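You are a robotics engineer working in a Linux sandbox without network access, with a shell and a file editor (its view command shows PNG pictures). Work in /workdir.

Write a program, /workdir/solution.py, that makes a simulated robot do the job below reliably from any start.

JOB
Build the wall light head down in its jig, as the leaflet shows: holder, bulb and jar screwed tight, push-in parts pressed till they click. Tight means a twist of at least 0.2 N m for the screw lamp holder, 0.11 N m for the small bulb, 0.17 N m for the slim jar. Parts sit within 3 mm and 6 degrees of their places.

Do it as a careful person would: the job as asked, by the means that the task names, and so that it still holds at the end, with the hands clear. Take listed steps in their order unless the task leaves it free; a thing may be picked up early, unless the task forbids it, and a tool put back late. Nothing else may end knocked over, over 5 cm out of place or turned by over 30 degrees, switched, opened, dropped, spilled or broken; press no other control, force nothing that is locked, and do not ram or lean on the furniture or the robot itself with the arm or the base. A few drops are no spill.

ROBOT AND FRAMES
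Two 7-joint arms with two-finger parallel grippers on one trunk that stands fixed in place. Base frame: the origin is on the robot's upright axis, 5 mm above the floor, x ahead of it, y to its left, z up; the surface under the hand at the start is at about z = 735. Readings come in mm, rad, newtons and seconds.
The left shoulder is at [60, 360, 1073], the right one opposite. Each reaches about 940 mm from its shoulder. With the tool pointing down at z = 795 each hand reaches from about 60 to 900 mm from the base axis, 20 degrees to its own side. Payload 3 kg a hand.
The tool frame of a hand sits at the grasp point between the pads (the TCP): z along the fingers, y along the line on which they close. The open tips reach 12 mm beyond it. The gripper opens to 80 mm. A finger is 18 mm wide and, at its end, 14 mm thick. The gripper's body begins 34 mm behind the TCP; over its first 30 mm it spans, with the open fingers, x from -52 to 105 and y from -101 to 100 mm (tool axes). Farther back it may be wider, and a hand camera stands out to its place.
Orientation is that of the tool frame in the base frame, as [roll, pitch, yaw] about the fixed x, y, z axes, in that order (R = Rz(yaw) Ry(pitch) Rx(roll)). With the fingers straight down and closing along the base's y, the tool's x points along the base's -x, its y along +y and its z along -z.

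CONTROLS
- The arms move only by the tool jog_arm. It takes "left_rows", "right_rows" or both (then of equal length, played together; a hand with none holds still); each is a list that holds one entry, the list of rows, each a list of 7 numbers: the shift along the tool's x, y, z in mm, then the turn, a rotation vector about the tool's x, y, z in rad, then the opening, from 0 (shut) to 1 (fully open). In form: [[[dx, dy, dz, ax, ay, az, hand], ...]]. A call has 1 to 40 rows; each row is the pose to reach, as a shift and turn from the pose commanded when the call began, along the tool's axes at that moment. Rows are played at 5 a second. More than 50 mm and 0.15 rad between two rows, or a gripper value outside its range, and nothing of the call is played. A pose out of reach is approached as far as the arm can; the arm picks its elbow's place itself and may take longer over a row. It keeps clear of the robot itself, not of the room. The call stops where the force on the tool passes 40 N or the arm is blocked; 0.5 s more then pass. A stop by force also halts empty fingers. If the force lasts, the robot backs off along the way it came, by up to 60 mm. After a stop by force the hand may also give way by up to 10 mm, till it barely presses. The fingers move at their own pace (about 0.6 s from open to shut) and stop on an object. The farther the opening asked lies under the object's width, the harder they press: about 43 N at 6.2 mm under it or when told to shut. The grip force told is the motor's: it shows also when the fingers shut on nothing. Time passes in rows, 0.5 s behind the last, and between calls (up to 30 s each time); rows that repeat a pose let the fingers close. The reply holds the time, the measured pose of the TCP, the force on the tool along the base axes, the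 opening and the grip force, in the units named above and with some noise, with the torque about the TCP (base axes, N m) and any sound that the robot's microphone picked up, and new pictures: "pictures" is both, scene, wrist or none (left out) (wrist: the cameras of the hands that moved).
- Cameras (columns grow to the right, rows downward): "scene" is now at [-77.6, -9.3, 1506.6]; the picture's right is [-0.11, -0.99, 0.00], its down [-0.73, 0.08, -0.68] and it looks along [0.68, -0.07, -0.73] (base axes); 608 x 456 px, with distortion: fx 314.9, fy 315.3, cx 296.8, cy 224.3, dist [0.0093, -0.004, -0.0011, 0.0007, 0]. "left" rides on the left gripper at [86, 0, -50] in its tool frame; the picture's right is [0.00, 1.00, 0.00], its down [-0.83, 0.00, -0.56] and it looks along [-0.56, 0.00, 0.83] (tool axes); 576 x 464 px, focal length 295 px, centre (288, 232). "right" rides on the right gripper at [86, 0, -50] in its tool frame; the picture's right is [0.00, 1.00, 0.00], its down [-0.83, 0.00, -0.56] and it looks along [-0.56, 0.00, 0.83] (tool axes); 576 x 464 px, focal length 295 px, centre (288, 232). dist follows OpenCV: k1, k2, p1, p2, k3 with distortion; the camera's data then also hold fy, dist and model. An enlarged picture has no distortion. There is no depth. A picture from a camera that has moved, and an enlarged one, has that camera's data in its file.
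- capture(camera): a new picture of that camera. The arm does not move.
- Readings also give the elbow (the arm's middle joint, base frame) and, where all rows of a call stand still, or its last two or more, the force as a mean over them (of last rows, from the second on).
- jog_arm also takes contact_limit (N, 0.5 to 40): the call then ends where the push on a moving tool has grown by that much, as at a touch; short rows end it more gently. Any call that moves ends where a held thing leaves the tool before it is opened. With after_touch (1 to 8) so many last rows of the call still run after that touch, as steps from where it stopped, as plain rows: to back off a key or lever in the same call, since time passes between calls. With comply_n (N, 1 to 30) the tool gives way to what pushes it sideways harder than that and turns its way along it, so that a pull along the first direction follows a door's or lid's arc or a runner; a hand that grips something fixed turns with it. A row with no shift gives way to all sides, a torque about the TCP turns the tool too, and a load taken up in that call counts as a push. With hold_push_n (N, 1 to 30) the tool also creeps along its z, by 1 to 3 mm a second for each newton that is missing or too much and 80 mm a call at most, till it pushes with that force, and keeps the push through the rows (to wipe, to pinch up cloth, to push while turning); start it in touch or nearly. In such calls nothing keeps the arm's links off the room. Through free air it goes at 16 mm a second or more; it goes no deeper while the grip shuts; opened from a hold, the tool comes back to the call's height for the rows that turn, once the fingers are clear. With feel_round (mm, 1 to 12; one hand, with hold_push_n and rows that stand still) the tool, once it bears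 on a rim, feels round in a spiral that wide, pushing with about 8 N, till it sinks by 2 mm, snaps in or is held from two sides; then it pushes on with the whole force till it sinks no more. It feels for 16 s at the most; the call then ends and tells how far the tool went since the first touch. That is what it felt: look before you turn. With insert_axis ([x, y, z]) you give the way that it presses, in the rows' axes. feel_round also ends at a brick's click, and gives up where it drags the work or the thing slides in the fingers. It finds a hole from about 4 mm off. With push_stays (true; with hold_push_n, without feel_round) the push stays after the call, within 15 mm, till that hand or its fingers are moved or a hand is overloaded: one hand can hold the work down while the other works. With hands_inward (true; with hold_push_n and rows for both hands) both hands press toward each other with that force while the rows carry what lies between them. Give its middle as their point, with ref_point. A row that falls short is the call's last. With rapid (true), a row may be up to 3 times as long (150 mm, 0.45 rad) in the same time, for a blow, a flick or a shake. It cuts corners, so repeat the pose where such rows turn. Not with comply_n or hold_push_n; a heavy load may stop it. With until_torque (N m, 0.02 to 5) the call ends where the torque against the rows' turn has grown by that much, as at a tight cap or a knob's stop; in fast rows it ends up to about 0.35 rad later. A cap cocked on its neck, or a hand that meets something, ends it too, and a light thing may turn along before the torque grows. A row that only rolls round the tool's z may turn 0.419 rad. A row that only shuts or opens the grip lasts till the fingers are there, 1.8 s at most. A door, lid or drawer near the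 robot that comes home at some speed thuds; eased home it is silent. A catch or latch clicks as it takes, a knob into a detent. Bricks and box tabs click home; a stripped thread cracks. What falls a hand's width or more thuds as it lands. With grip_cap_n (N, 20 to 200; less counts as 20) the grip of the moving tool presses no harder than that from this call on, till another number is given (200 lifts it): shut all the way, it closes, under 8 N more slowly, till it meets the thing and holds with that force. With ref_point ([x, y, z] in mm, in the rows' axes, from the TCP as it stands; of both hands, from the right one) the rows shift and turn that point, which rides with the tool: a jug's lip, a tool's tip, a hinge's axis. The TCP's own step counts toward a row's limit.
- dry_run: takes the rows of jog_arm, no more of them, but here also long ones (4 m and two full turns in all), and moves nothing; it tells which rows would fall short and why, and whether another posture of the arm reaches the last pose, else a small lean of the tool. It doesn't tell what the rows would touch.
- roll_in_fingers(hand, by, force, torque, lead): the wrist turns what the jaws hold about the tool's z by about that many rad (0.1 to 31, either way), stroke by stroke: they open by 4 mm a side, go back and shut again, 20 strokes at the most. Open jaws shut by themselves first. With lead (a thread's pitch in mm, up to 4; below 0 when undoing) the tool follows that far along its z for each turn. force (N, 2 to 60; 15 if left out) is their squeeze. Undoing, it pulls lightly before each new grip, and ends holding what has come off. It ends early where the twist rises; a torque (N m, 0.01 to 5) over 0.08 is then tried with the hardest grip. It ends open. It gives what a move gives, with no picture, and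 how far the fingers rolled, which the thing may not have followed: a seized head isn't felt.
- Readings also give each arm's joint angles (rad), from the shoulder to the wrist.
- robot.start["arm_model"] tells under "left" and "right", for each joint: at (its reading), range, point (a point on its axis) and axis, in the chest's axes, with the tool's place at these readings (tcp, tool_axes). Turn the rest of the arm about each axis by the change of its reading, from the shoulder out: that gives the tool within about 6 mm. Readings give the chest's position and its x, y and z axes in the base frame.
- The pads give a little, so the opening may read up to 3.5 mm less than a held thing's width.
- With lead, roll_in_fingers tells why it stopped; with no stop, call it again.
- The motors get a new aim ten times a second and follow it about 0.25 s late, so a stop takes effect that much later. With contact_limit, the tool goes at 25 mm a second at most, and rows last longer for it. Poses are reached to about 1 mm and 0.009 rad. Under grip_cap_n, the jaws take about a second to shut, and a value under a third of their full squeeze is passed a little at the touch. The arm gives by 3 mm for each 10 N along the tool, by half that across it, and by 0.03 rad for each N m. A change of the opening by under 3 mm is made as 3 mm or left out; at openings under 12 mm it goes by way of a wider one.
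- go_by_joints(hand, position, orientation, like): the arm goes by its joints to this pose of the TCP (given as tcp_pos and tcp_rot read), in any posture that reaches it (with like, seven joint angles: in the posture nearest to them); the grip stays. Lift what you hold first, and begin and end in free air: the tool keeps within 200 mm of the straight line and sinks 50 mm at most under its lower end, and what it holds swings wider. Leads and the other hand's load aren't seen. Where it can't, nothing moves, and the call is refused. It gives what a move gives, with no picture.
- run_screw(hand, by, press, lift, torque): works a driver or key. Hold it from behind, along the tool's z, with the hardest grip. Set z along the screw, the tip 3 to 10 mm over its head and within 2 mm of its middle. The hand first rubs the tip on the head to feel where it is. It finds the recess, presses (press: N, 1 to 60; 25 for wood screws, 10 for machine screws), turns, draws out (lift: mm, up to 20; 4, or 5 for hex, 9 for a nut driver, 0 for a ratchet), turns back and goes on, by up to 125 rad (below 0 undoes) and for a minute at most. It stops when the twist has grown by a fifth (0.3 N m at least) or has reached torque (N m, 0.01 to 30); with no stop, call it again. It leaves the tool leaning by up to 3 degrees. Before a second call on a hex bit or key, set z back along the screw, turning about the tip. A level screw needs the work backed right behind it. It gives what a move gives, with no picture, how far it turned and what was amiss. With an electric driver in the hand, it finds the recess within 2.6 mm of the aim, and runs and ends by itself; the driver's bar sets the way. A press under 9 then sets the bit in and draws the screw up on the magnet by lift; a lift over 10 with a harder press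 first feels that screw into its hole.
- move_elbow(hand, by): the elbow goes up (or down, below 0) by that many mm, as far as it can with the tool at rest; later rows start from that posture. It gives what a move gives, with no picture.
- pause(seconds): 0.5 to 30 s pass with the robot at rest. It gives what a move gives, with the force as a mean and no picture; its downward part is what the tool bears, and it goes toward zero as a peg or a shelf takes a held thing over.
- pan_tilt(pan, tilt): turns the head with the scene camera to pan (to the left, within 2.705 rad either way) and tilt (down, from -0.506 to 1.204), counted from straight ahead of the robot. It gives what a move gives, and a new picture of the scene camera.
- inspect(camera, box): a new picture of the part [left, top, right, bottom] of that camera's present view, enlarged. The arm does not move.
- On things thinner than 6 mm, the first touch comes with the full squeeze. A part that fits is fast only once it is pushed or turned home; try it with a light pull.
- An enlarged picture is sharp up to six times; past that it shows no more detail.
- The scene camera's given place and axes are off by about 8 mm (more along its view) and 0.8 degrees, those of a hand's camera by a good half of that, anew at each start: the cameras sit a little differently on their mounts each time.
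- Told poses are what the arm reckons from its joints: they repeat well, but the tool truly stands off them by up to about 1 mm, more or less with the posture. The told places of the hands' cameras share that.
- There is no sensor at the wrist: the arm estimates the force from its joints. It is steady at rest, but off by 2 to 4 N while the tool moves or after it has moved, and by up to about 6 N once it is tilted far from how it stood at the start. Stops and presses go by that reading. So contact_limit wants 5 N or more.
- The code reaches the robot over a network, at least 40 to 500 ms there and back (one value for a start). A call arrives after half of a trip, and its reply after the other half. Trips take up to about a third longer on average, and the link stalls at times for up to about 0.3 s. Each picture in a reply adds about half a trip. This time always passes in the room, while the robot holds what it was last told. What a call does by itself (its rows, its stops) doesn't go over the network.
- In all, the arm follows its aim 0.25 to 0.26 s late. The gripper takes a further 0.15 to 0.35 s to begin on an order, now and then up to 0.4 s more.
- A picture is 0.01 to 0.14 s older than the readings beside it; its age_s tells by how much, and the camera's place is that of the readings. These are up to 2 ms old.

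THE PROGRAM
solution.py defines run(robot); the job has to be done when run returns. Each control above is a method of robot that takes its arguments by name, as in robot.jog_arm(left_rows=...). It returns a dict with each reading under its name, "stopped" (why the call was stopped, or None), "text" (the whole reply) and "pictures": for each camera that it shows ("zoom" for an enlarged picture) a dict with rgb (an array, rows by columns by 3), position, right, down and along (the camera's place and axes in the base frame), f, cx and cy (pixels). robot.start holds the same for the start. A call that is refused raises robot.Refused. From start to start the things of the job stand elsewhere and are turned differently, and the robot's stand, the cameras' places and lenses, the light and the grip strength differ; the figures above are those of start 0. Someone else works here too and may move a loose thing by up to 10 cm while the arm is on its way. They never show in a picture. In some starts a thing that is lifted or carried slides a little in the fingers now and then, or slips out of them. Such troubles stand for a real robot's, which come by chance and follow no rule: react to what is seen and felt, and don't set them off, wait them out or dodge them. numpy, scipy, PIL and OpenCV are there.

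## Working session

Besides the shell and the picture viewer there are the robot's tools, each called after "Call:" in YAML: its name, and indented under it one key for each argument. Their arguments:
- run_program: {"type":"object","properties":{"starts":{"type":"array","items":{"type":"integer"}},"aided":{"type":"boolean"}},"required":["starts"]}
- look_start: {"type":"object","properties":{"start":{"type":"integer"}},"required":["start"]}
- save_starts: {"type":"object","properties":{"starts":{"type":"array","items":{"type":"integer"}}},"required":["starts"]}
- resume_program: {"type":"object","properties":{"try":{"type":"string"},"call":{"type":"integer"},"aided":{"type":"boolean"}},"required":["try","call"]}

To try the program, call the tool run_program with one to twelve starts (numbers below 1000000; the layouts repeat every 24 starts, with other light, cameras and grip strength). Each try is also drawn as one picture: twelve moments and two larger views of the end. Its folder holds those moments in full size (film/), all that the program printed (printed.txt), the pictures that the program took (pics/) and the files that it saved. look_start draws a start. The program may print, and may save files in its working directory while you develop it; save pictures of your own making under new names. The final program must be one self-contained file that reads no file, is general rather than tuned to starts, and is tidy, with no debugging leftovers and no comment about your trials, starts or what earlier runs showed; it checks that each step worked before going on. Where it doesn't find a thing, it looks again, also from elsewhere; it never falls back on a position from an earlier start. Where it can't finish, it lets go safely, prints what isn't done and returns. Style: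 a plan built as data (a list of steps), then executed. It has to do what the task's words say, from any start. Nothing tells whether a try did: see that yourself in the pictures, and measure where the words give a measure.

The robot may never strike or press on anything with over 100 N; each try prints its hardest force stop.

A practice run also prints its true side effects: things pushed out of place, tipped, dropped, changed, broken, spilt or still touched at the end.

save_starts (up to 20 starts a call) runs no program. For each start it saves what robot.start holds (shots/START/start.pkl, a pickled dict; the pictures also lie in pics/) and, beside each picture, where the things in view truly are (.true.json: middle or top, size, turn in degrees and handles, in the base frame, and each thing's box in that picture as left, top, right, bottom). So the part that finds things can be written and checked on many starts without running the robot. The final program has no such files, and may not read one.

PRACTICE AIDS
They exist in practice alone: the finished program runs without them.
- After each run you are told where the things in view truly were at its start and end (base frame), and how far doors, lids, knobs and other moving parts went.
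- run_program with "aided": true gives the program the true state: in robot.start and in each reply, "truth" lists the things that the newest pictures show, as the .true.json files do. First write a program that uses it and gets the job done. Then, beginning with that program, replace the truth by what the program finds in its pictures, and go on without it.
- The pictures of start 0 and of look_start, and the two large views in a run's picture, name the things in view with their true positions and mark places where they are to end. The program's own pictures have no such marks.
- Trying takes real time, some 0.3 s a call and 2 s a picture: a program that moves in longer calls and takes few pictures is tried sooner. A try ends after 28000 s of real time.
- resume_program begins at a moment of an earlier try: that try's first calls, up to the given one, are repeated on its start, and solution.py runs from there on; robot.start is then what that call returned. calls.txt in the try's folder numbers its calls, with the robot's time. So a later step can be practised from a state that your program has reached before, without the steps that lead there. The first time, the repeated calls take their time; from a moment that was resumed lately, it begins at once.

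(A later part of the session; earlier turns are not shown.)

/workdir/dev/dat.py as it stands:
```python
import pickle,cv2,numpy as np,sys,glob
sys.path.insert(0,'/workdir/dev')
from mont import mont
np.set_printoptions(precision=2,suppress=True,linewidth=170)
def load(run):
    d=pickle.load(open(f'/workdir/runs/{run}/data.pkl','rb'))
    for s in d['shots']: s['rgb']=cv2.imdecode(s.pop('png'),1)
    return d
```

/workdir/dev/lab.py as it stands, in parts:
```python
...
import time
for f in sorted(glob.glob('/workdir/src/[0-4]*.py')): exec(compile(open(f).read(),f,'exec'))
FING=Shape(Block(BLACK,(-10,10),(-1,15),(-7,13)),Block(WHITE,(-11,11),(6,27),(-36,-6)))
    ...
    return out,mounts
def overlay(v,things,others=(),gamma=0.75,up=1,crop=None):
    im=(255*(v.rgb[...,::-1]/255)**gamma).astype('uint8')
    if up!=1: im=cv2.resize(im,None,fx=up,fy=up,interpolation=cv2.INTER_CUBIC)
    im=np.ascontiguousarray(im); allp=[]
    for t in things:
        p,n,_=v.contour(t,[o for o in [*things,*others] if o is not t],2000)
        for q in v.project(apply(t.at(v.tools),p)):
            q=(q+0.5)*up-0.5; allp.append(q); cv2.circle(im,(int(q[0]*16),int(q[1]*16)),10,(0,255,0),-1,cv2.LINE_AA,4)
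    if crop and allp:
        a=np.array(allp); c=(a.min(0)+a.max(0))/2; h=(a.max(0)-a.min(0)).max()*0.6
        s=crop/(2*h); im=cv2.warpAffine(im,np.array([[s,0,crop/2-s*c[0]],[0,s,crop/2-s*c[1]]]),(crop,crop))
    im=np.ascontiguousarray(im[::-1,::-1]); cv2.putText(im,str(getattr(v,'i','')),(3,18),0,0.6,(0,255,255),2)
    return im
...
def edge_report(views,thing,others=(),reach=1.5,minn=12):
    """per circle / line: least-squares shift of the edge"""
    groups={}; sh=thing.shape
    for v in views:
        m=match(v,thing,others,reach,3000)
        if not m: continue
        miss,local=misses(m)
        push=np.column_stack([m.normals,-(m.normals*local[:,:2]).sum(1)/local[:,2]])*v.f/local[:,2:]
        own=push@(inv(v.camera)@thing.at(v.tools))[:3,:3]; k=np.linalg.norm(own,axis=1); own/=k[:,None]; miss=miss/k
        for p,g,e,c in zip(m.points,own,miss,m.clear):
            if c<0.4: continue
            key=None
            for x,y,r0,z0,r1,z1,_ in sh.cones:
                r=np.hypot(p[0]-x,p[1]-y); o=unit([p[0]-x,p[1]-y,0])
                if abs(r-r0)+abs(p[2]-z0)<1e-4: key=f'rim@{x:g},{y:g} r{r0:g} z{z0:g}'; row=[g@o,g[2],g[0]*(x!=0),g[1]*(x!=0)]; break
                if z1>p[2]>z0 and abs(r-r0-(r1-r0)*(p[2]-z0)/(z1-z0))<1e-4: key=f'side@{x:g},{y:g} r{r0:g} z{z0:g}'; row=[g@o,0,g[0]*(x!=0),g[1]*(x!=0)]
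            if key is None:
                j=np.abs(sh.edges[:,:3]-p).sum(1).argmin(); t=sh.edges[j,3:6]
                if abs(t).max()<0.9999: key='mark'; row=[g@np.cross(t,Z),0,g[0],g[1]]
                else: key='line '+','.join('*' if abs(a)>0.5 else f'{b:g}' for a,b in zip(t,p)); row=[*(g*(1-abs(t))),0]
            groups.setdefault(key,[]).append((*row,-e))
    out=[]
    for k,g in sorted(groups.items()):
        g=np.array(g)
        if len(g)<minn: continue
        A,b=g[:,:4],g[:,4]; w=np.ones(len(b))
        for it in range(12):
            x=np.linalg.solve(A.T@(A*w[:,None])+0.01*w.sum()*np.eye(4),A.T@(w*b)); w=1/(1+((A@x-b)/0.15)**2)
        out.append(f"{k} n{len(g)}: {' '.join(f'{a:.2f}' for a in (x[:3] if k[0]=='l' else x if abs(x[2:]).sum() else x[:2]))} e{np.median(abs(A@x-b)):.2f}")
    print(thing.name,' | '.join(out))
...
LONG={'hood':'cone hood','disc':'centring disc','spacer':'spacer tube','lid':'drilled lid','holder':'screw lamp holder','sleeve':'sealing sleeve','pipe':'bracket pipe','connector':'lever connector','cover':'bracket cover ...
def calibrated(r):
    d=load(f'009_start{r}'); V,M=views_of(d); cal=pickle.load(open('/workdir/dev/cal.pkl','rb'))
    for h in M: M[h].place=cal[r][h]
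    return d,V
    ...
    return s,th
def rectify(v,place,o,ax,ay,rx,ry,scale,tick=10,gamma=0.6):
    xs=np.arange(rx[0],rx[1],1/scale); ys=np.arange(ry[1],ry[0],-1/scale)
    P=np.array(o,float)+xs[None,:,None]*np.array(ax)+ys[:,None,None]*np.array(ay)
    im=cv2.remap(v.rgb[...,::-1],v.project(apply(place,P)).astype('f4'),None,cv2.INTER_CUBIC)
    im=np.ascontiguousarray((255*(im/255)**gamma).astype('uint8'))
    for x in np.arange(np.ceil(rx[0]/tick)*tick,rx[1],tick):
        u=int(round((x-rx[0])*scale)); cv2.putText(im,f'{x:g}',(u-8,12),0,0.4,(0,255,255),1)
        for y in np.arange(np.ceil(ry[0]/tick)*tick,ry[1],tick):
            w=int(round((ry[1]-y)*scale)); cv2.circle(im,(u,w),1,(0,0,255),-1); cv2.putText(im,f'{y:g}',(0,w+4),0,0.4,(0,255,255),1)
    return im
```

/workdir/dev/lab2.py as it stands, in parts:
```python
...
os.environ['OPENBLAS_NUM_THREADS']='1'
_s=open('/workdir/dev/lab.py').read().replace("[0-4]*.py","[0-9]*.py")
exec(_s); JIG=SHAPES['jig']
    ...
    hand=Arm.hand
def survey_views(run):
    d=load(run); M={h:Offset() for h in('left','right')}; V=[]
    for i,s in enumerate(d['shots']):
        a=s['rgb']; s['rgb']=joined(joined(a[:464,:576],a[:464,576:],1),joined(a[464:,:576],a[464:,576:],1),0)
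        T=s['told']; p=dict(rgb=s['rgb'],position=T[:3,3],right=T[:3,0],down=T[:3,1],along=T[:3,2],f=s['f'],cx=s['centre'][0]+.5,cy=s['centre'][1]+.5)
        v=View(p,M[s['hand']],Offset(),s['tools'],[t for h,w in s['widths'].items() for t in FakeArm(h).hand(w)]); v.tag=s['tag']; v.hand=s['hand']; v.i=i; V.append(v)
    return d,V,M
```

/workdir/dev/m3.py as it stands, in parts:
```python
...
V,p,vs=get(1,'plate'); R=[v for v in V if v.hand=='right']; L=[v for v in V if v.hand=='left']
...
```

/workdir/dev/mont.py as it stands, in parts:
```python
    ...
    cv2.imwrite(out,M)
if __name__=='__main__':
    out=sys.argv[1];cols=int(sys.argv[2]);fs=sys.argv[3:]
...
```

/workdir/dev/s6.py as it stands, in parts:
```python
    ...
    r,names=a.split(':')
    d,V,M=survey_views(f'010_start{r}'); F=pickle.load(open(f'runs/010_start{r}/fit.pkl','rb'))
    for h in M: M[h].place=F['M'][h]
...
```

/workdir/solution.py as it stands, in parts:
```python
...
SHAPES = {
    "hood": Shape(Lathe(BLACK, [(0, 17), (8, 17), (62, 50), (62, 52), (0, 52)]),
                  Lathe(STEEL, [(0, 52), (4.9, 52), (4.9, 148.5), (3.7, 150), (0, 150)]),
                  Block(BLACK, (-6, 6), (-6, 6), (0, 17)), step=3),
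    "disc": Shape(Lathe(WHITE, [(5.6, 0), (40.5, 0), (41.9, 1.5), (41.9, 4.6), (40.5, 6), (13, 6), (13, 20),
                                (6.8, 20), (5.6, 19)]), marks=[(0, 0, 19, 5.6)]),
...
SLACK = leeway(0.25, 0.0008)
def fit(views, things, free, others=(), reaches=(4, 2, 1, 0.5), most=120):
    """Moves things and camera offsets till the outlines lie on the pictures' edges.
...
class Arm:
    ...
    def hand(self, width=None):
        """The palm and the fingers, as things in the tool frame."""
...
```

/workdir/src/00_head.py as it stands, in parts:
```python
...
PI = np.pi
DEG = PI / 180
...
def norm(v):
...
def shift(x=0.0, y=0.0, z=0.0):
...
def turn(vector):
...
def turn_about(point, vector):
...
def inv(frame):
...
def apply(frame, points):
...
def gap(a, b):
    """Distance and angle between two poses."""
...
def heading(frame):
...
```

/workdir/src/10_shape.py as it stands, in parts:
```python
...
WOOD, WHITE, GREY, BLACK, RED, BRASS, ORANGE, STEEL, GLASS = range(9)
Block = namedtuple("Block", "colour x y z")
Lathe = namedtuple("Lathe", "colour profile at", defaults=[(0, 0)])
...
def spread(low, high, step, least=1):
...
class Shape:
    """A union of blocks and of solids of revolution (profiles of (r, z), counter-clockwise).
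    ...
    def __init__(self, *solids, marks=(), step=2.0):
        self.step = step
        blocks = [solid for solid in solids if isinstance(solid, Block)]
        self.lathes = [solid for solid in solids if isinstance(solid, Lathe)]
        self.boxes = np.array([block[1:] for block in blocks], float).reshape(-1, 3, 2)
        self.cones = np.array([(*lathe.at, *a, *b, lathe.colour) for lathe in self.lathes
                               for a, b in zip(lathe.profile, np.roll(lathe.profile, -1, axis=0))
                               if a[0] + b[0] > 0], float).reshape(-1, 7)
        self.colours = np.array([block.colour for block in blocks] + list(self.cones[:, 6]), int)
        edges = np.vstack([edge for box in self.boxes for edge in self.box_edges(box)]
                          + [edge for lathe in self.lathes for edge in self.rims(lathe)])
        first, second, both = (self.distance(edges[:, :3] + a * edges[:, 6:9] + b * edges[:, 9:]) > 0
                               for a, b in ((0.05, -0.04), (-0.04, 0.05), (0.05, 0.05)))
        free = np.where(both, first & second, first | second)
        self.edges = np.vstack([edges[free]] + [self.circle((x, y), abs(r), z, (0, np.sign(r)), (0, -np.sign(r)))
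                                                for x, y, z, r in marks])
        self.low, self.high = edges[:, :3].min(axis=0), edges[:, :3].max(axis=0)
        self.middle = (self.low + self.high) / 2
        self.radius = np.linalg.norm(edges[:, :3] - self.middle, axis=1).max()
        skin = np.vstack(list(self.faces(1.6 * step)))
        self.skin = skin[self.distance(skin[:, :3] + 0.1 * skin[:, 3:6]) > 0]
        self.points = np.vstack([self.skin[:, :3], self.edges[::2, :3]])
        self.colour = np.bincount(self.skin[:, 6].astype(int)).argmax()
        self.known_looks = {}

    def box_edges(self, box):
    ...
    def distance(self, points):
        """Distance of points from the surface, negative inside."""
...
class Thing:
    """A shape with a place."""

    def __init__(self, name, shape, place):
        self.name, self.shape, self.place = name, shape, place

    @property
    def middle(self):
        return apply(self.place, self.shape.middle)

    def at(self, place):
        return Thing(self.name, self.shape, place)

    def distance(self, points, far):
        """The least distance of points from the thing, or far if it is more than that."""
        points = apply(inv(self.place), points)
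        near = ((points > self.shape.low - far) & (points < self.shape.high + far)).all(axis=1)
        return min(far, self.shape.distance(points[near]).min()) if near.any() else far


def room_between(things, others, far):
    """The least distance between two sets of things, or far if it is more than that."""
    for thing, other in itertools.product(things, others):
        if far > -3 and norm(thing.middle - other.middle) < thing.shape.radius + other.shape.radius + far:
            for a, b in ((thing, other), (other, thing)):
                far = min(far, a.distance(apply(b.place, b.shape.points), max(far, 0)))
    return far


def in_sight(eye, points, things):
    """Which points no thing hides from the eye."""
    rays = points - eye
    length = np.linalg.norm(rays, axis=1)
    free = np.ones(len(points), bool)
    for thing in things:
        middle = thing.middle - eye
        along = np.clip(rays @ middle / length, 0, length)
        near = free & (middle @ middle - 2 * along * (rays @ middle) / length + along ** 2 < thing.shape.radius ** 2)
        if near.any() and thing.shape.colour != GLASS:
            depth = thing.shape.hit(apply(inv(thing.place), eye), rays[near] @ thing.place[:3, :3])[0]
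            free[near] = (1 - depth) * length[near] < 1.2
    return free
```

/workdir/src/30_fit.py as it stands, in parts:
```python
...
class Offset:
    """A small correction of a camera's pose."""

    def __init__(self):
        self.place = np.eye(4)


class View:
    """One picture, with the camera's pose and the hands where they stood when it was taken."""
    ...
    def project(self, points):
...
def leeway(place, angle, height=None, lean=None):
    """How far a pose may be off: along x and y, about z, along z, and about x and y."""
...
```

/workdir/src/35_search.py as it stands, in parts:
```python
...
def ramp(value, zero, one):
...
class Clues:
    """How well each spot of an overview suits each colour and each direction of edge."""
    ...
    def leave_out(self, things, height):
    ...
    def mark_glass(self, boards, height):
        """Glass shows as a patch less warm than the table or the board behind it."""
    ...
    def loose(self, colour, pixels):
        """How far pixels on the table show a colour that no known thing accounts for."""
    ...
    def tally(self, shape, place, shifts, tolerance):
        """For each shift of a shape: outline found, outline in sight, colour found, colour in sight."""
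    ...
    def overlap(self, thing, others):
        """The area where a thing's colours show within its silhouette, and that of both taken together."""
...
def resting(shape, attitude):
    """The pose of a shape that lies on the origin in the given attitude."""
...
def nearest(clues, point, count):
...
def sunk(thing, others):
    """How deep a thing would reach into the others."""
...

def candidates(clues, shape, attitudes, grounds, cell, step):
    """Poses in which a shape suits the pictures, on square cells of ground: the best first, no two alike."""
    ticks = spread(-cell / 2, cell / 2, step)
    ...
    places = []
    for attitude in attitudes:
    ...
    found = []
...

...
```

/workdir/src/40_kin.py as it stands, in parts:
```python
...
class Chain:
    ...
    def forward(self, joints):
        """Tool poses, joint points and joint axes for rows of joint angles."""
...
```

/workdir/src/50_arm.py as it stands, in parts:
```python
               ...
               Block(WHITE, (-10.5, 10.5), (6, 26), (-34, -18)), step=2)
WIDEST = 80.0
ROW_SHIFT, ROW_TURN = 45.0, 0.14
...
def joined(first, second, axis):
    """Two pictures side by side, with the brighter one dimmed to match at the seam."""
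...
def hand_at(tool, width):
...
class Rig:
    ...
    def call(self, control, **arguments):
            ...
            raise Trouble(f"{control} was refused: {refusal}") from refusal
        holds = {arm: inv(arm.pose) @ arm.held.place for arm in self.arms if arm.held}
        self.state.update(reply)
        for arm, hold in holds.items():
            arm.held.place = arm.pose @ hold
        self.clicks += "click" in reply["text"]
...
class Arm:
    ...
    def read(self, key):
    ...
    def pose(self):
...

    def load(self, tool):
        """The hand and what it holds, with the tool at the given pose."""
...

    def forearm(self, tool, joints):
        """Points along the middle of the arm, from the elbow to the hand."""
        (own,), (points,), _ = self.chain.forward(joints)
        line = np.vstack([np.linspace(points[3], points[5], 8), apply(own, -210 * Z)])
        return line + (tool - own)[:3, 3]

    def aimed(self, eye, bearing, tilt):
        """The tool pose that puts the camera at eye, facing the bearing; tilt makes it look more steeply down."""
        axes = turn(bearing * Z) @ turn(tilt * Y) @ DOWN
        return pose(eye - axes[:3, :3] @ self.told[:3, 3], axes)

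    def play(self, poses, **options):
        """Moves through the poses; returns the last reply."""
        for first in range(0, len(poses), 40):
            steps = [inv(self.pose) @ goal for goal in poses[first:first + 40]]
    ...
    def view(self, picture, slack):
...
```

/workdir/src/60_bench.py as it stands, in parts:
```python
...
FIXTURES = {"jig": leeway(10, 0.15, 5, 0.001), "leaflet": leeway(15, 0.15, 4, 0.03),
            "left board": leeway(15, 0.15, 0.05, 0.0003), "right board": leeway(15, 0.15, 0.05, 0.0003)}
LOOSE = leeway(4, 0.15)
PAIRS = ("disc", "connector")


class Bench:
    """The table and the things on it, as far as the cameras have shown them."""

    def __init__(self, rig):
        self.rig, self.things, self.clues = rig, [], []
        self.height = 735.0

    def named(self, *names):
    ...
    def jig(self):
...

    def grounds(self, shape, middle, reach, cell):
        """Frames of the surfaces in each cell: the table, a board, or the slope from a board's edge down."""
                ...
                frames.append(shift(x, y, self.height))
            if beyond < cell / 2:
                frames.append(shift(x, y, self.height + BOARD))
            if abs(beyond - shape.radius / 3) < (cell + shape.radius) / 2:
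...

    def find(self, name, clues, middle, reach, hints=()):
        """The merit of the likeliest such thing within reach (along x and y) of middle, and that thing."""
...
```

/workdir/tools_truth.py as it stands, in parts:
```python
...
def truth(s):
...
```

View /workdir/v/l1.png

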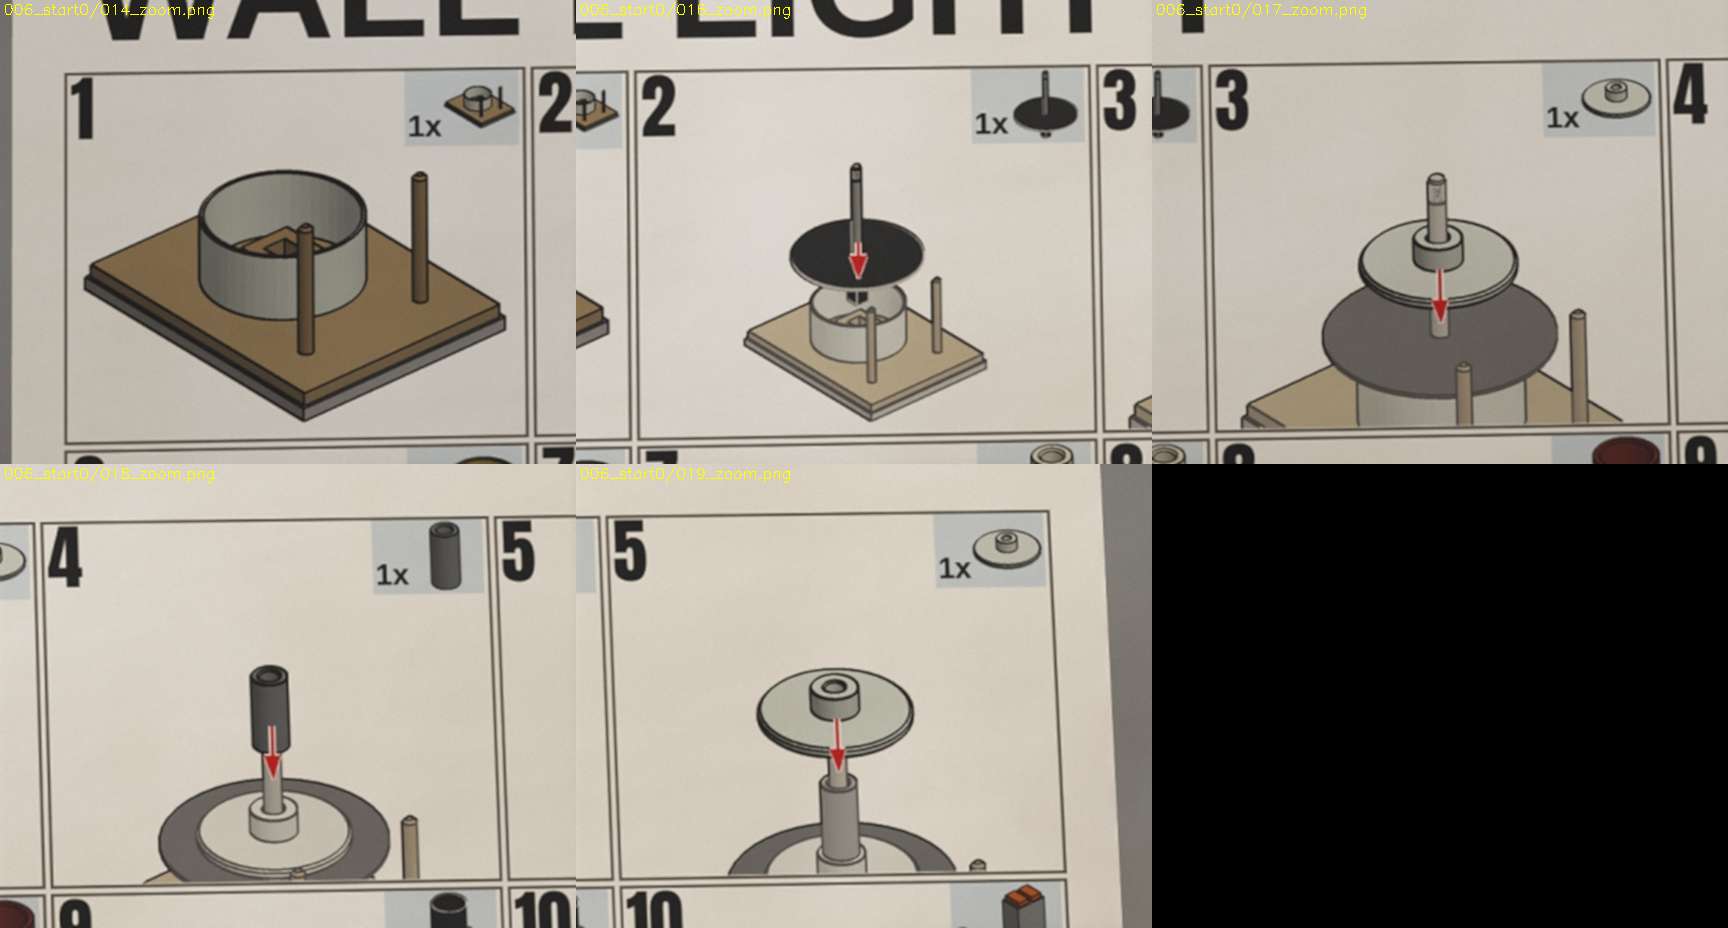

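View /workdir/v/s0.png

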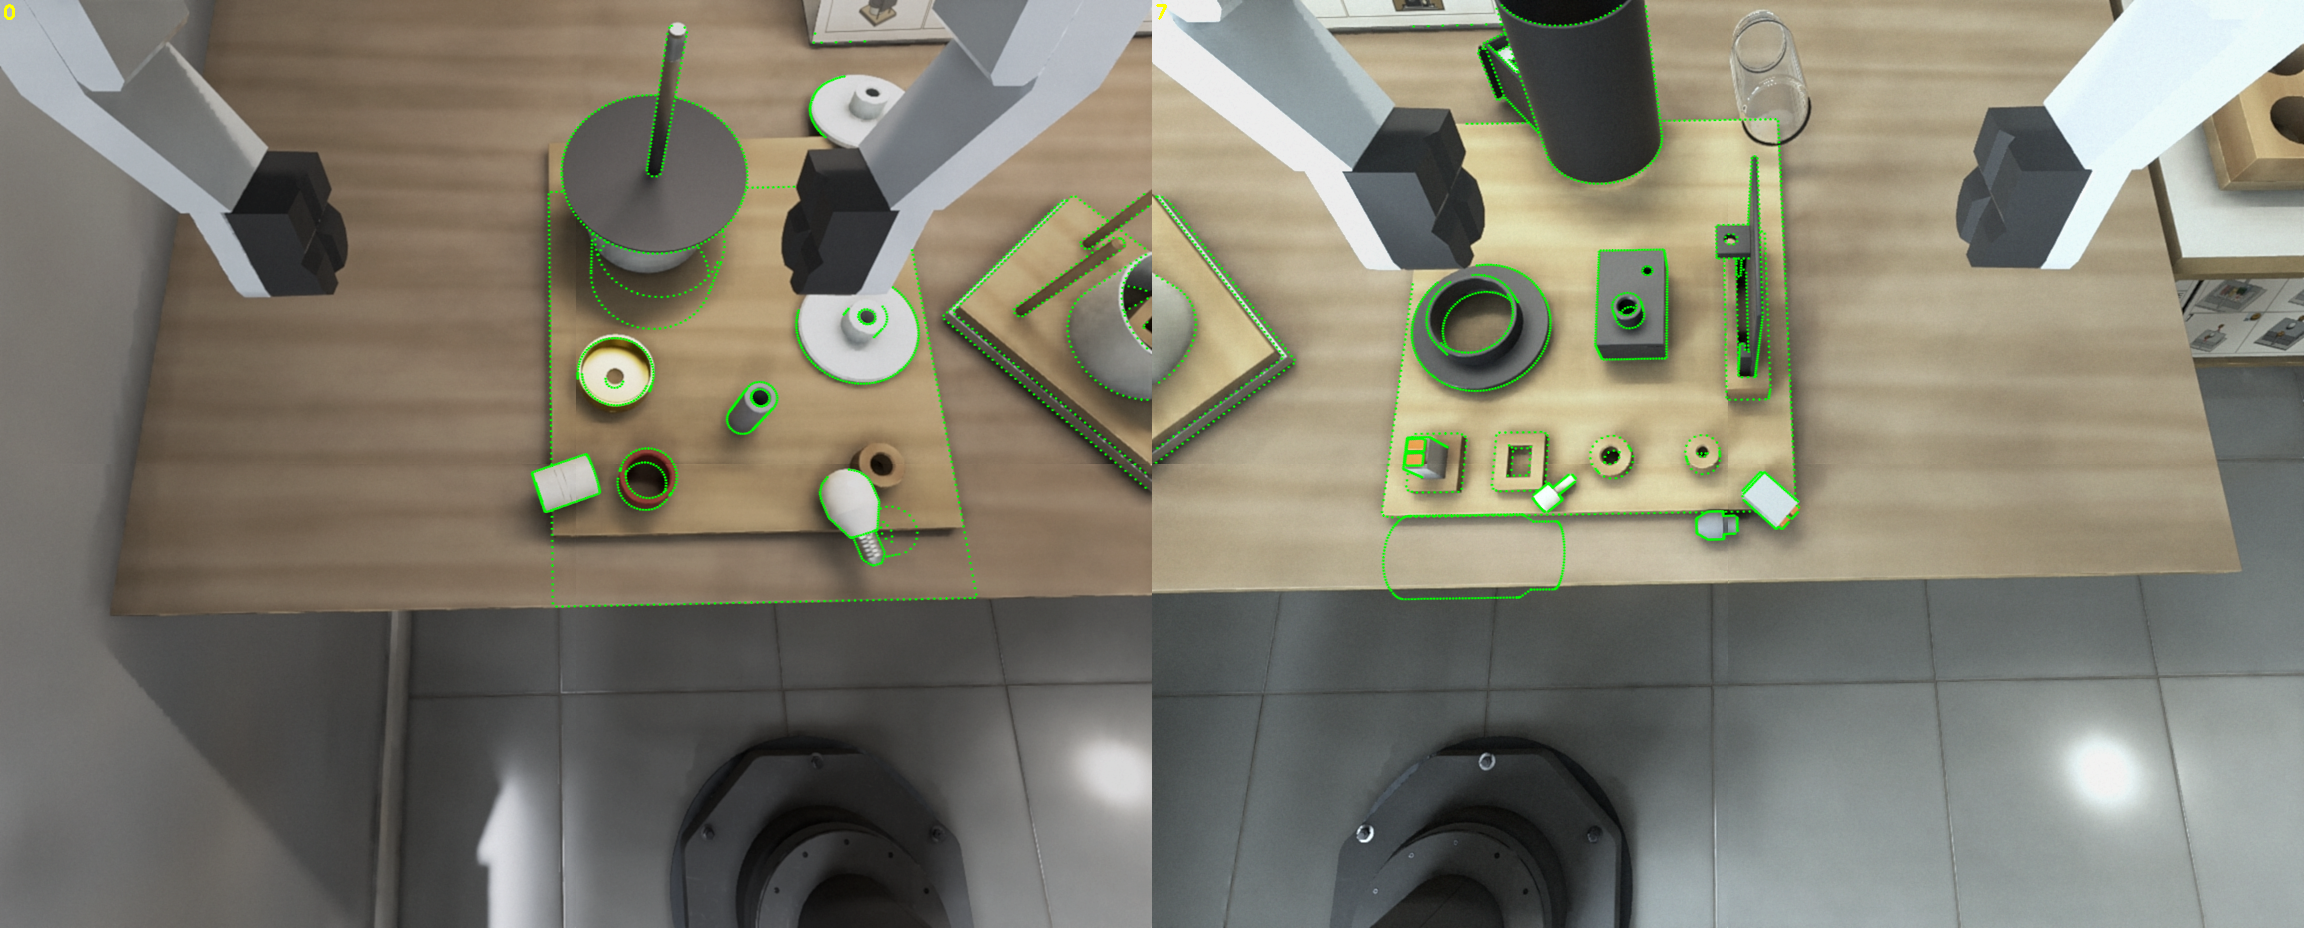

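```bash
cd /workdir && python3 - <<'E'
import re
s=open('src/10_shape.py').read()
a=s.index('def room_between'); b=s.index('def in_sight')
s=s[:a]+'''def room_between(things, others, far):
    """The least distance between two sets of things, or far if it is more than that."""
    balls = [np.array([(*thing.middle, thing.shape.radius) for thing in group]).reshape(-1, 4) for group in (things, others)]
    apart = np.linalg.norm(balls[0][:, None, :3] - balls[1][:, :3], axis=2) - balls[0][:, 3:] - balls[1][:, 3]
    for i, j in np.argwhere(apart < far):
        for a, b in ((things[i], others[j]), (others[j], things[i])) if far > -3 else ():
            far = min(far, a.distance(apply(b.place, b.shape.points), max(far, 0)))
    return far


'''+s[b:]
open('src/10_shape.py','w').write(s)
s=open('dev/lab.py').read()
a=s.index('FING='); b=s.index('def overlay')
s=s[:a]+s[b:]
s=s.replace('t.at(v.tools)','t.place').replace('thing.at(v.tools)','thing.place')
a=s.index('def calibrated'); b=s.index('def rectify')
s=s[:a]+s[b:]
s=s.replace("[0-4]*.py","[0-9]*.py")
s+='''def survey_views(run):
    d=load(run); M={h:Offset() for h in('left','right')}; V=[]
    for i,s in enumerate(d['shots']):
        a=s['rgb']; s['rgb']=joined(joined(a[:464,:576],a[:464,576:],1),joined(a[464:,:576],a[464:,576:],1),0)
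        T=s['told']; p=dict(rgb=s['rgb'],position=T[:3,3],right=T[:3,0],down=T[:3,1],along=T[:3,2],f=s['f'],cx=s['centre'][0]+.5,cy=s['centre'][1]+.5)
        v=View(p,M[s['hand']],Offset(),[t for h,w in s['widths'].items() for t in hand_at(s['tools'][h],w)]); v.tag=s['tag']; v.hand=s['hand']; v.i=i; V.append(v)
    return d,V,M
'''
open('dev/lab.py','w').write(s)
E
rm dev/lab2.py dev/s1.py dev/s2.py dev/s3.py dev/m1.py dev/m3.py dev/e1.py dev/e2.py dev/base0.py dev/mot0.py
python3 - <<'E'
exec(open('/workdir/dev/lab.py').read())
sys.path.insert(0,'/workdir'); from tools_truth import truth
for r in range(12):
    F=pickle.load(open(f'runs/010_start{r}/found.pkl','rb')); D=dict(F); T=truth(r)
    hood=[t for t in T if t['name']=='cone hood'][0]; pl=[t for t in T if t['name']=='wall plate'][0]; j=T[0]
    print(r,'hood yaw',hood['yaw'],'plate yaw',pl['yaw'],'boards',[round(heading(D[n])/DEG) for n in('left board','right board','plate','leaflet')],'hood-jig',(np.array(hood['centre'])-D['jig'][:3,3]).round(),'plate-jig',(np.array(pl['centre'])-D['jig'][:3,3]).round(),'leaf',(D['leaflet']-D['jig'])[:3,3].round())
st=pickle.load(open('shots/0/start.pkl','rb')); print(st['arm_model']['left']['range'])
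E
head -c 1500 runs/010_start0/calls.txt
```

```text
0 hood yaw -89.0 plate yaw -89.0 boards [-89, -89, -89, 2] hood-jig [103. 334.  84.] plate-jig [  17. -418.   59.] leaf [284. -20.   7.]
1 hood yaw -88.0 plate yaw -87.0 boards [-88, -87, -87, 2] hood-jig [ 50. 349.  84.] plate-jig [ -11. -425.   59.] leaf [255.  17.   7.]
2 hood yaw -89.0 plate yaw -93.0 boards [-89, -179, 87, 1] hood-jig [117. 360.  84.] plate-jig [ -38. -388.   59.] leaf [270.  43.   7.]
3 hood yaw -85.0 plate yaw -85.0 boards [-85, -85, -85, 10] hood-jig [ 34. 350.  84.] plate-jig [  -8. -406.   59.] leaf [223.  89.   7.]
4 hood yaw -93.0 plate yaw -93.0 boards [-93, -93, -93, 2] hood-jig [ 19. 362.  84.] plate-jig [-127. -380.   59.] leaf [194. -56.   7.]
5 hood yaw -94.0 plate yaw -99.0 boards [-94, -99, -99, -2] hood-jig [ 83. 343.  83.] plate-jig [ -71. -386.   58.] leaf [239. -52.   7.]
6 hood yaw -89.0 plate yaw -89.0 boards [91, 91, -89, -5] hood-jig [ 22. 386.  84.] plate-jig [ -47. -371.   59.] leaf [201. 105.   7.]
7 hood yaw -90.0 plate yaw -92.0 boards [88, -92, -92, 0] hood-jig [ 18. 420.  84.] plate-jig [-100. -339.   59.] leaf [146. -84.   5.]
8 hood yaw -87.0 plate yaw -90.0 boards [-87, -90, -90, 2] hood-jig [ 15. 389.  84.] plate-jig [ -93. -367.   59.] leaf [206. -79.   6.]
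9 hood yaw -84.0 plate yaw -89.0 boards [-84, -89, -89, -3] hood-jig [ 39. 328.  84.] plate-jig [  -5. -437.   59.] leaf [259.  74.   7.]
10 hood yaw -83.0 plate yaw -87.0 boards [-83, -87, -87, 2] hood-jig [ 60. 358.  84.] plate-jig [  36. -390.   59.] leaf [287. -37.   6.]
11 hood yaw -95.0 plate yaw -93.0 boards [87, 177, -93, 12] hood-jig [ 46. 366.  85.] plate-jig [-111. -375.   59.] leaf [ 199. -128.    6.]
[[-2.86234, 2.86234], [-1.72788, 1.72788], [-2.86234, 2.86234], [0.10472, 3.03687], [-2.86234, 2.86234], [-0.57596, 3.12414], [-3.64774, 2.07694]]
1 2.4 s jog_arm
2 3.9 s jog_arm
3 4.0 s inspect
4 4.3 s inspect
5 4.6 s inspect
6 4.9 s inspect
7 7.1 s jog_arm
8 7.3 s inspect
9 7.6 s inspect
10 7.8 s inspect
11 8.1 s inspect
12 10.5 s jog_arm
13 10.7 s inspect
14 10.9 s inspect
15 11.2 s inspect
16 11.5 s inspect
17 13.9 s jog_arm
18 14.1 s inspect
19 14.4 s inspect
20 14.7 s inspect
21 15.0 s inspect
22 18.4 s jog_arm
23 18.6 s inspect
24 18.9 s inspect
25 19.1 s inspect
26 19.4 s inspect
27 24.8 s jog_arm
28 25.0 s inspect
29 25.3 s inspect
30 25.6 s inspect
31 25.8 s inspect
32 28.9 s jog_arm
33 29.1 s inspect
34 29.3 s inspect
35 29.6 s inspect
36 29.9 s inspect
37 34.9 s jog_arm
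38 35.1 s inspect
39 35.4 s inspect
40 35.9 s inspect
41 36.1 s inspect
42 38.1 s jog_arm
43 38.3 s inspect
44 38.6 s inspect
45 38.9 s inspect
46 39.2 s inspect
47 41.6 s jog_arm
48 41.8 s inspect
49 42.0 s inspect
50 42.3 s inspect
51 42.6 s inspect
52 45.0 s jog_arm
53 45.2 s inspect
54 45.5 s inspect
55 45.8 s inspect
56 46.1 s inspect
57 49.3 s jog_arm
58 49.5 s inspect
59 49.8 s inspect
60 50.0 s inspect
61 50.3 s inspect
62 55.8 s jog_arm
63 55.9 s inspect
64 56.2 s inspect
65 56.5 s inspect
66 57.0 s inspect
67 60.0 s jog_arm
68 60.2 s inspect
69 60.5 s inspect
70 60.7 s inspect
71 61.0 s inspect
72 66.0 s jog_arm
```

```bash
cd /workdir && python3 - <<'E'
s=open('src/50_arm.py').read()
a=s.index('    def load(self, tool)'); b=s.index('    def aimed(')
s=s[:a]+'''    def forearm(self, tool, joints):
        """Balls that cover the arm from the elbow to the hand."""
        (own,), (points,), (axes,) = self.chain.forward(joints)
        middles = [*np.linspace(points[3], points[5], 6)[:-1], points[5] + 45 * axes[5], points[5] - 45 * axes[5],
                   apply(own, -245 * Z)]
        return [Thing("arm", BALL, pose(middle + (tool - own)[:3, 3])) for middle in middles]

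    def body(self, tool=None, joints=None):
        """The forearm, the hand and what it holds: as they stand, or with the tool at the given pose."""
        tool, joints = self.pose if tool is None else tool, self.joints if joints is None else joints
        carried = [self.held.at(tool @ inv(self.hold))] if self.held else []
        return hand_at(tool, max(self.width, self.opening)) + carried + self.forearm(tool, joints)

'''+s[b:]
s=s.replace('''    def forearm(self''','''    @property
    def hold(self):
        """The tool's pose in the frame of the thing that it holds."""
        return inv(self.held.place) @ self.pose

    def forearm(self''')
s=s.replace('WIDEST = 80.0','BALL = Shape(Lathe(WHITE, [(0, -66), (28, -66), (66, -28), (66, 28), (28, 66), (0, 66)]), step=14)\nWIDEST = 80.0')
s=s.replace('''        holds = {arm: inv(arm.pose) @ arm.held.place for arm in self.arms if arm.held}''','''        holds = {arm: arm.hold for arm in self.arms if arm.held}''')
s=s.replace("arm.held.place = arm.pose @ hold","arm.held.place = arm.pose @ inv(hold)")
open('src/50_arm.py','w').write(s)

s=open('src/60_bench.py').read()
s=s.replace('''PAIRS = ("disc", "connector")''','''PAIRS = ("disc", "connector")
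CRADLED = {"left board": "hood", "right board": "plate"}
TABLE = Shape(Block(WOOD, (250, 1100), (-900, 900), (-60, 0)), step=400)''')
s=s.replace('''        self.rig, self.things, self.clues = rig, [], []
        self.height = 735.0
''','''        self.things, self.stack, self.clues = [], [], []
        self.height = 735.0
''').replace("def __init__(self, rig):","def __init__(self):")
s=s.replace('''    def grounds(self''','''    def besides(self, *things):
        """The table and all that is on it, but for the given things."""
        return [Thing("table", TABLE, shift(z=self.height))] + [thing for thing in self.things if thing not in things]

    def grounds(self''')
a=s.index('    def find(')
s=s[:a]+'''    def find(self, name, clues, middle, reach, least=0.15):
        """Adds the likeliest such thing within reach (along x and y) of middle, if it is likely enough."""
        shape = SHAPES[name]
        cell = np.clip(1.3 * shape.radius, 40, 150)
        for clue in clues:
            clue.leave_out([thing for thing in self.things if thing not in self.boards], self.height)
            if shape.colour == GLASS:
                clue.mark_glass(self.boards, self.height)
        if name in CRADLED:
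            guesses = [shift(*part.place[:2, 3], self.height + BOARD) @ turn((quarter * PI / 2 + yaw) * Z)
                       for part in self.named(CRADLED[name]) for quarter in range(4) for yaw in spread(-0.25, 0.25, 0.1)]
        else:
            guesses = candidates(clues, shape, ATTITUDES[name], self.grounds(shape, middle, reach, cell), cell, self.things)
        merit, place = likeliest(clues, shape, guesses, self.things, FIXTURES.get(name, LOOSE))
        if merit > least:
            self.things.append(Thing(name, LEAFLET_STAND if name == "leaflet" else shape, place))
        return merit > least

    def calibrate(self, things, reaches):
        """Finds how the cameras truly sit on the hands, from things seen in many postures."""
        views = [clue.view for clue in self.clues]
        free = {thing: FIXTURES.get(thing.name, LOOSE) for thing in things}
        free.update({view.mount: leeway(8, 0.02) for view in views})
        if max(reaches) < 4:
            free.update({view.slack: SLACK for view in views})
        fit(views, things, free, self.things, reaches)
        self.height = self.jig.place[2, 3]

    def lacks(self, name):
        return len(self.named(name)) < 1 + (name in PAIRS)

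    def take_stock(self, names):
        """Looks in the overviews for such things, all round the jig."""
        middle = self.jig.middle
        for name in names:
            area = (middle + 300 * X, (150, 220)) if name == "leaflet" else (middle - 30 * X, (320, 580))
            while self.lacks(name) and self.find(name, self.clues, *area):
                pass

    def map_out(self):
        """Calibrates the cameras on the jig and the large parts, then finds all the rest."""
        self.stack = [self.jig]
        self.calibrate([self.jig], (16, 12, 9, 7, 5, 4, 3, 2))
        self.calibrate([self.jig], (2, 1.5, 1))
        self.take_stock(["leaflet", "hood", "left board", "pipe", "plate", "right board", "disc"])
        self.calibrate(self.named("jig", "hood", "pipe", "disc"), (3, 2, 1.5, 1))
        self.take_stock(ATTITUDES)
'''
s=s.replace('''            if beyond < cell / 2:
''','''            if beyond < cell / 2 or 0 < len(self.things) and len(self.boards) < 2:
''')
open('src/60_bench.py','w').write(s)

s=open('src/35_search.py').read()
a=s.index('def candidates(')
s=s[:a]+'''def stride(shape):
    return max(3.0, shape.radius / 11)


def candidates(clues, shape, attitudes, grounds, cell, others):
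    """The poses in which a shape suits the pictures best, on square cells of ground; no two are alike."""
    step = stride(shape)
    ticks = spread(-cell / 2, cell / 2, step)
    shifts = np.array(list(itertools.product(ticks, ticks, [0])))
    around = grounds[:, None, :3, 3] + shifts * (1 + shape.radius / cell) + min(shape.high - shape.low) / 2 * Z
    shown = sum(clue.loose(shape.colour, clue.view.project(around)) for clue in clues)
    seen = sum(clue.read(clue.free, 0, clue.view.project(around)) for clue in clues)
    places = []
    for attitude in attitudes:
        yaws = [0] if shape.round and abs(attitude[2, 2]) > 0.99 else spread(0, 2 * PI, 1.6 * step / shape.radius)
        places += [turn(yaw * Z) @ resting(shape, attitude) for yaw in yaws]
    found = []
    for ground in grounds[(shown > 0.5 * seen + 0.2).sum(axis=1) > 2]:
        near = nearest(clues, ground[:3, 3], 3)
        for place in ground @ np.array(places):
            outline, outline_seen, colour, colour_seen = sum(clue.tally(shape, place, shifts, 0.7 * step)
                                                             for clue in near)
            merit = outline / (outline_seen + 0.3) * (0.3 + colour / (colour_seen + 0.3))
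            found.append((merit.max(), pose(shifts[merit.argmax()]) @ place))
    best, middle = [], pose(shape.middle)
    for _, place in sorted(found, key=lambda entry: -entry[0])[:400]:
        if (len(best) < 10 and all(np.greater(gap(place @ middle, other @ middle), (3 * step, 0.5)).any() for other in best)
                and (shape.colour != GLASS or sunk(Thing("guess", shape, shift(z=3) @ place), others) < 2.5)):
            best.append(place)
    return best


def likeliest(clues, shape, guesses, others, play):
    """The merit, from 0 to 1, and the pose of the best of the guesses once they are fitted; play is their leeway."""

    def judged(place, reach):
        thing = Thing("guess", shape, place)
        near = nearest(clues, thing.middle, 5)
        share, = fit([clue.view for clue in near[:4]], [thing], {thing: play}, others,
                     np.geomspace(reach, 1.3, 5), most=70)
        common, whole = sum(clue.overlap(thing, others) for clue in near)
        return share ** 0.6 * (common / whole) ** 1.5 * ramp(sunk(thing, others), 7, 2.5), thing.place

    tried = [judged(place, 1.3 * stride(shape)) for place in guesses]
    chance = np.random.default_rng(0)
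    centre = shape.skin[:, :3].mean(axis=0)
    for pivot in (None, None, None, centre, shape.middle, None, None, None) if tried else ():
        place = max(tried, key=lambda entry: entry[0])[1]
        nudge = chance.normal(size=6) * np.minimum(play, leeway(1.5, 2.5 / shape.radius))
        change = turn_about(apply(place, centre), nudge[3:]) if pivot is None else turn_about(apply(place, pivot), PI * Z)
        tried.append(judged(pose(nudge[:3]) @ change @ place, 3 + 0.4 * stride(shape)))
    return max(tried, key=lambda entry: entry[0], default=(0.0, None))
'''
open('src/35_search.py','w').write(s)
s=open('src/10_shape.py').read()
s=s.replace("        self.known_looks = {}\n","        self.round, self.known_looks = not blocks, {}\n")
open('src/10_shape.py','w').write(s)
E
cat > dev/s4.py <<'E'
exec(open('/workdir/dev/lab.py').read())
MER={}
_l=likeliest
def likeliest(clues,shape,*a):
    r=_l(clues,shape,*a); MER.setdefault([n for n in SHAPES if SHAPES[n] is shape][0],[]).append(round(r[0],2)); return r
def report(b,truth):
    for th in b.things:
        e=min([norm(th.middle-t['centre']) for t in truth if t['name']==LONG.get(th.name)]+[99])
        if min(MER[th.name])<0.45 or (e>2.5 and th.name in LONG): print(f"{th.name[:4]} {min(MER[th.name]):.2f}{' e%.0f'%e if th.name in LONG else ''}{'!!!!' if 4<e and th.name in LONG else ''}",end=' | ')
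    try: print('boards',np.round([norm((b.named(x)[0].place-b.named(y)[0].place)[:3,3]) for x,y in(('hood','left board'),('plate','right board'))],1),[round(heading(b.named(x)[0].place)/DEG) for x in('left board','right board','plate')],end=' ')
    except Exception: pass
    if len(b.things)!=21: print('MISSING',21-len(b.things))
if __name__=='__main__':
  for r in map(int,sys.argv[1:]):
    d,V,M=survey_views(f'010_start{r}'); t0=time.time(); MER.clear()
    b=Bench(); b.clues=[Clues(v) for v in V]
    b.find('jig',[c for c in b.clues if c.view.tag=='C'][:1],(620,0),(230,280))
    print(f'== {r}',end=' ')
    b.map_out(); report(b,d['truth']); print(int(time.time()-t0),'s')
    pickle.dump([(t.name,t.place) for t in b.things],open(f'runs/010_start{r}/found.pkl','wb'))
    pickle.dump(dict(M={h:m.place for h,m in M.items()}),open(f'runs/010_start{r}/fit.pkl','wb'))
E
(python3 dev/s4.py 2 6 0 1 3 > /tmp/a.txt 2>&1 &  python3 dev/s4.py 7 11 4 5 8 > /tmp/b.txt 2>&1; wait; cat /tmp/a.txt /tmp/b.txt)
```

```text
Still running in the background as job /tmp/bash_jobs.1000/9524afded26f (pid 2925).
```

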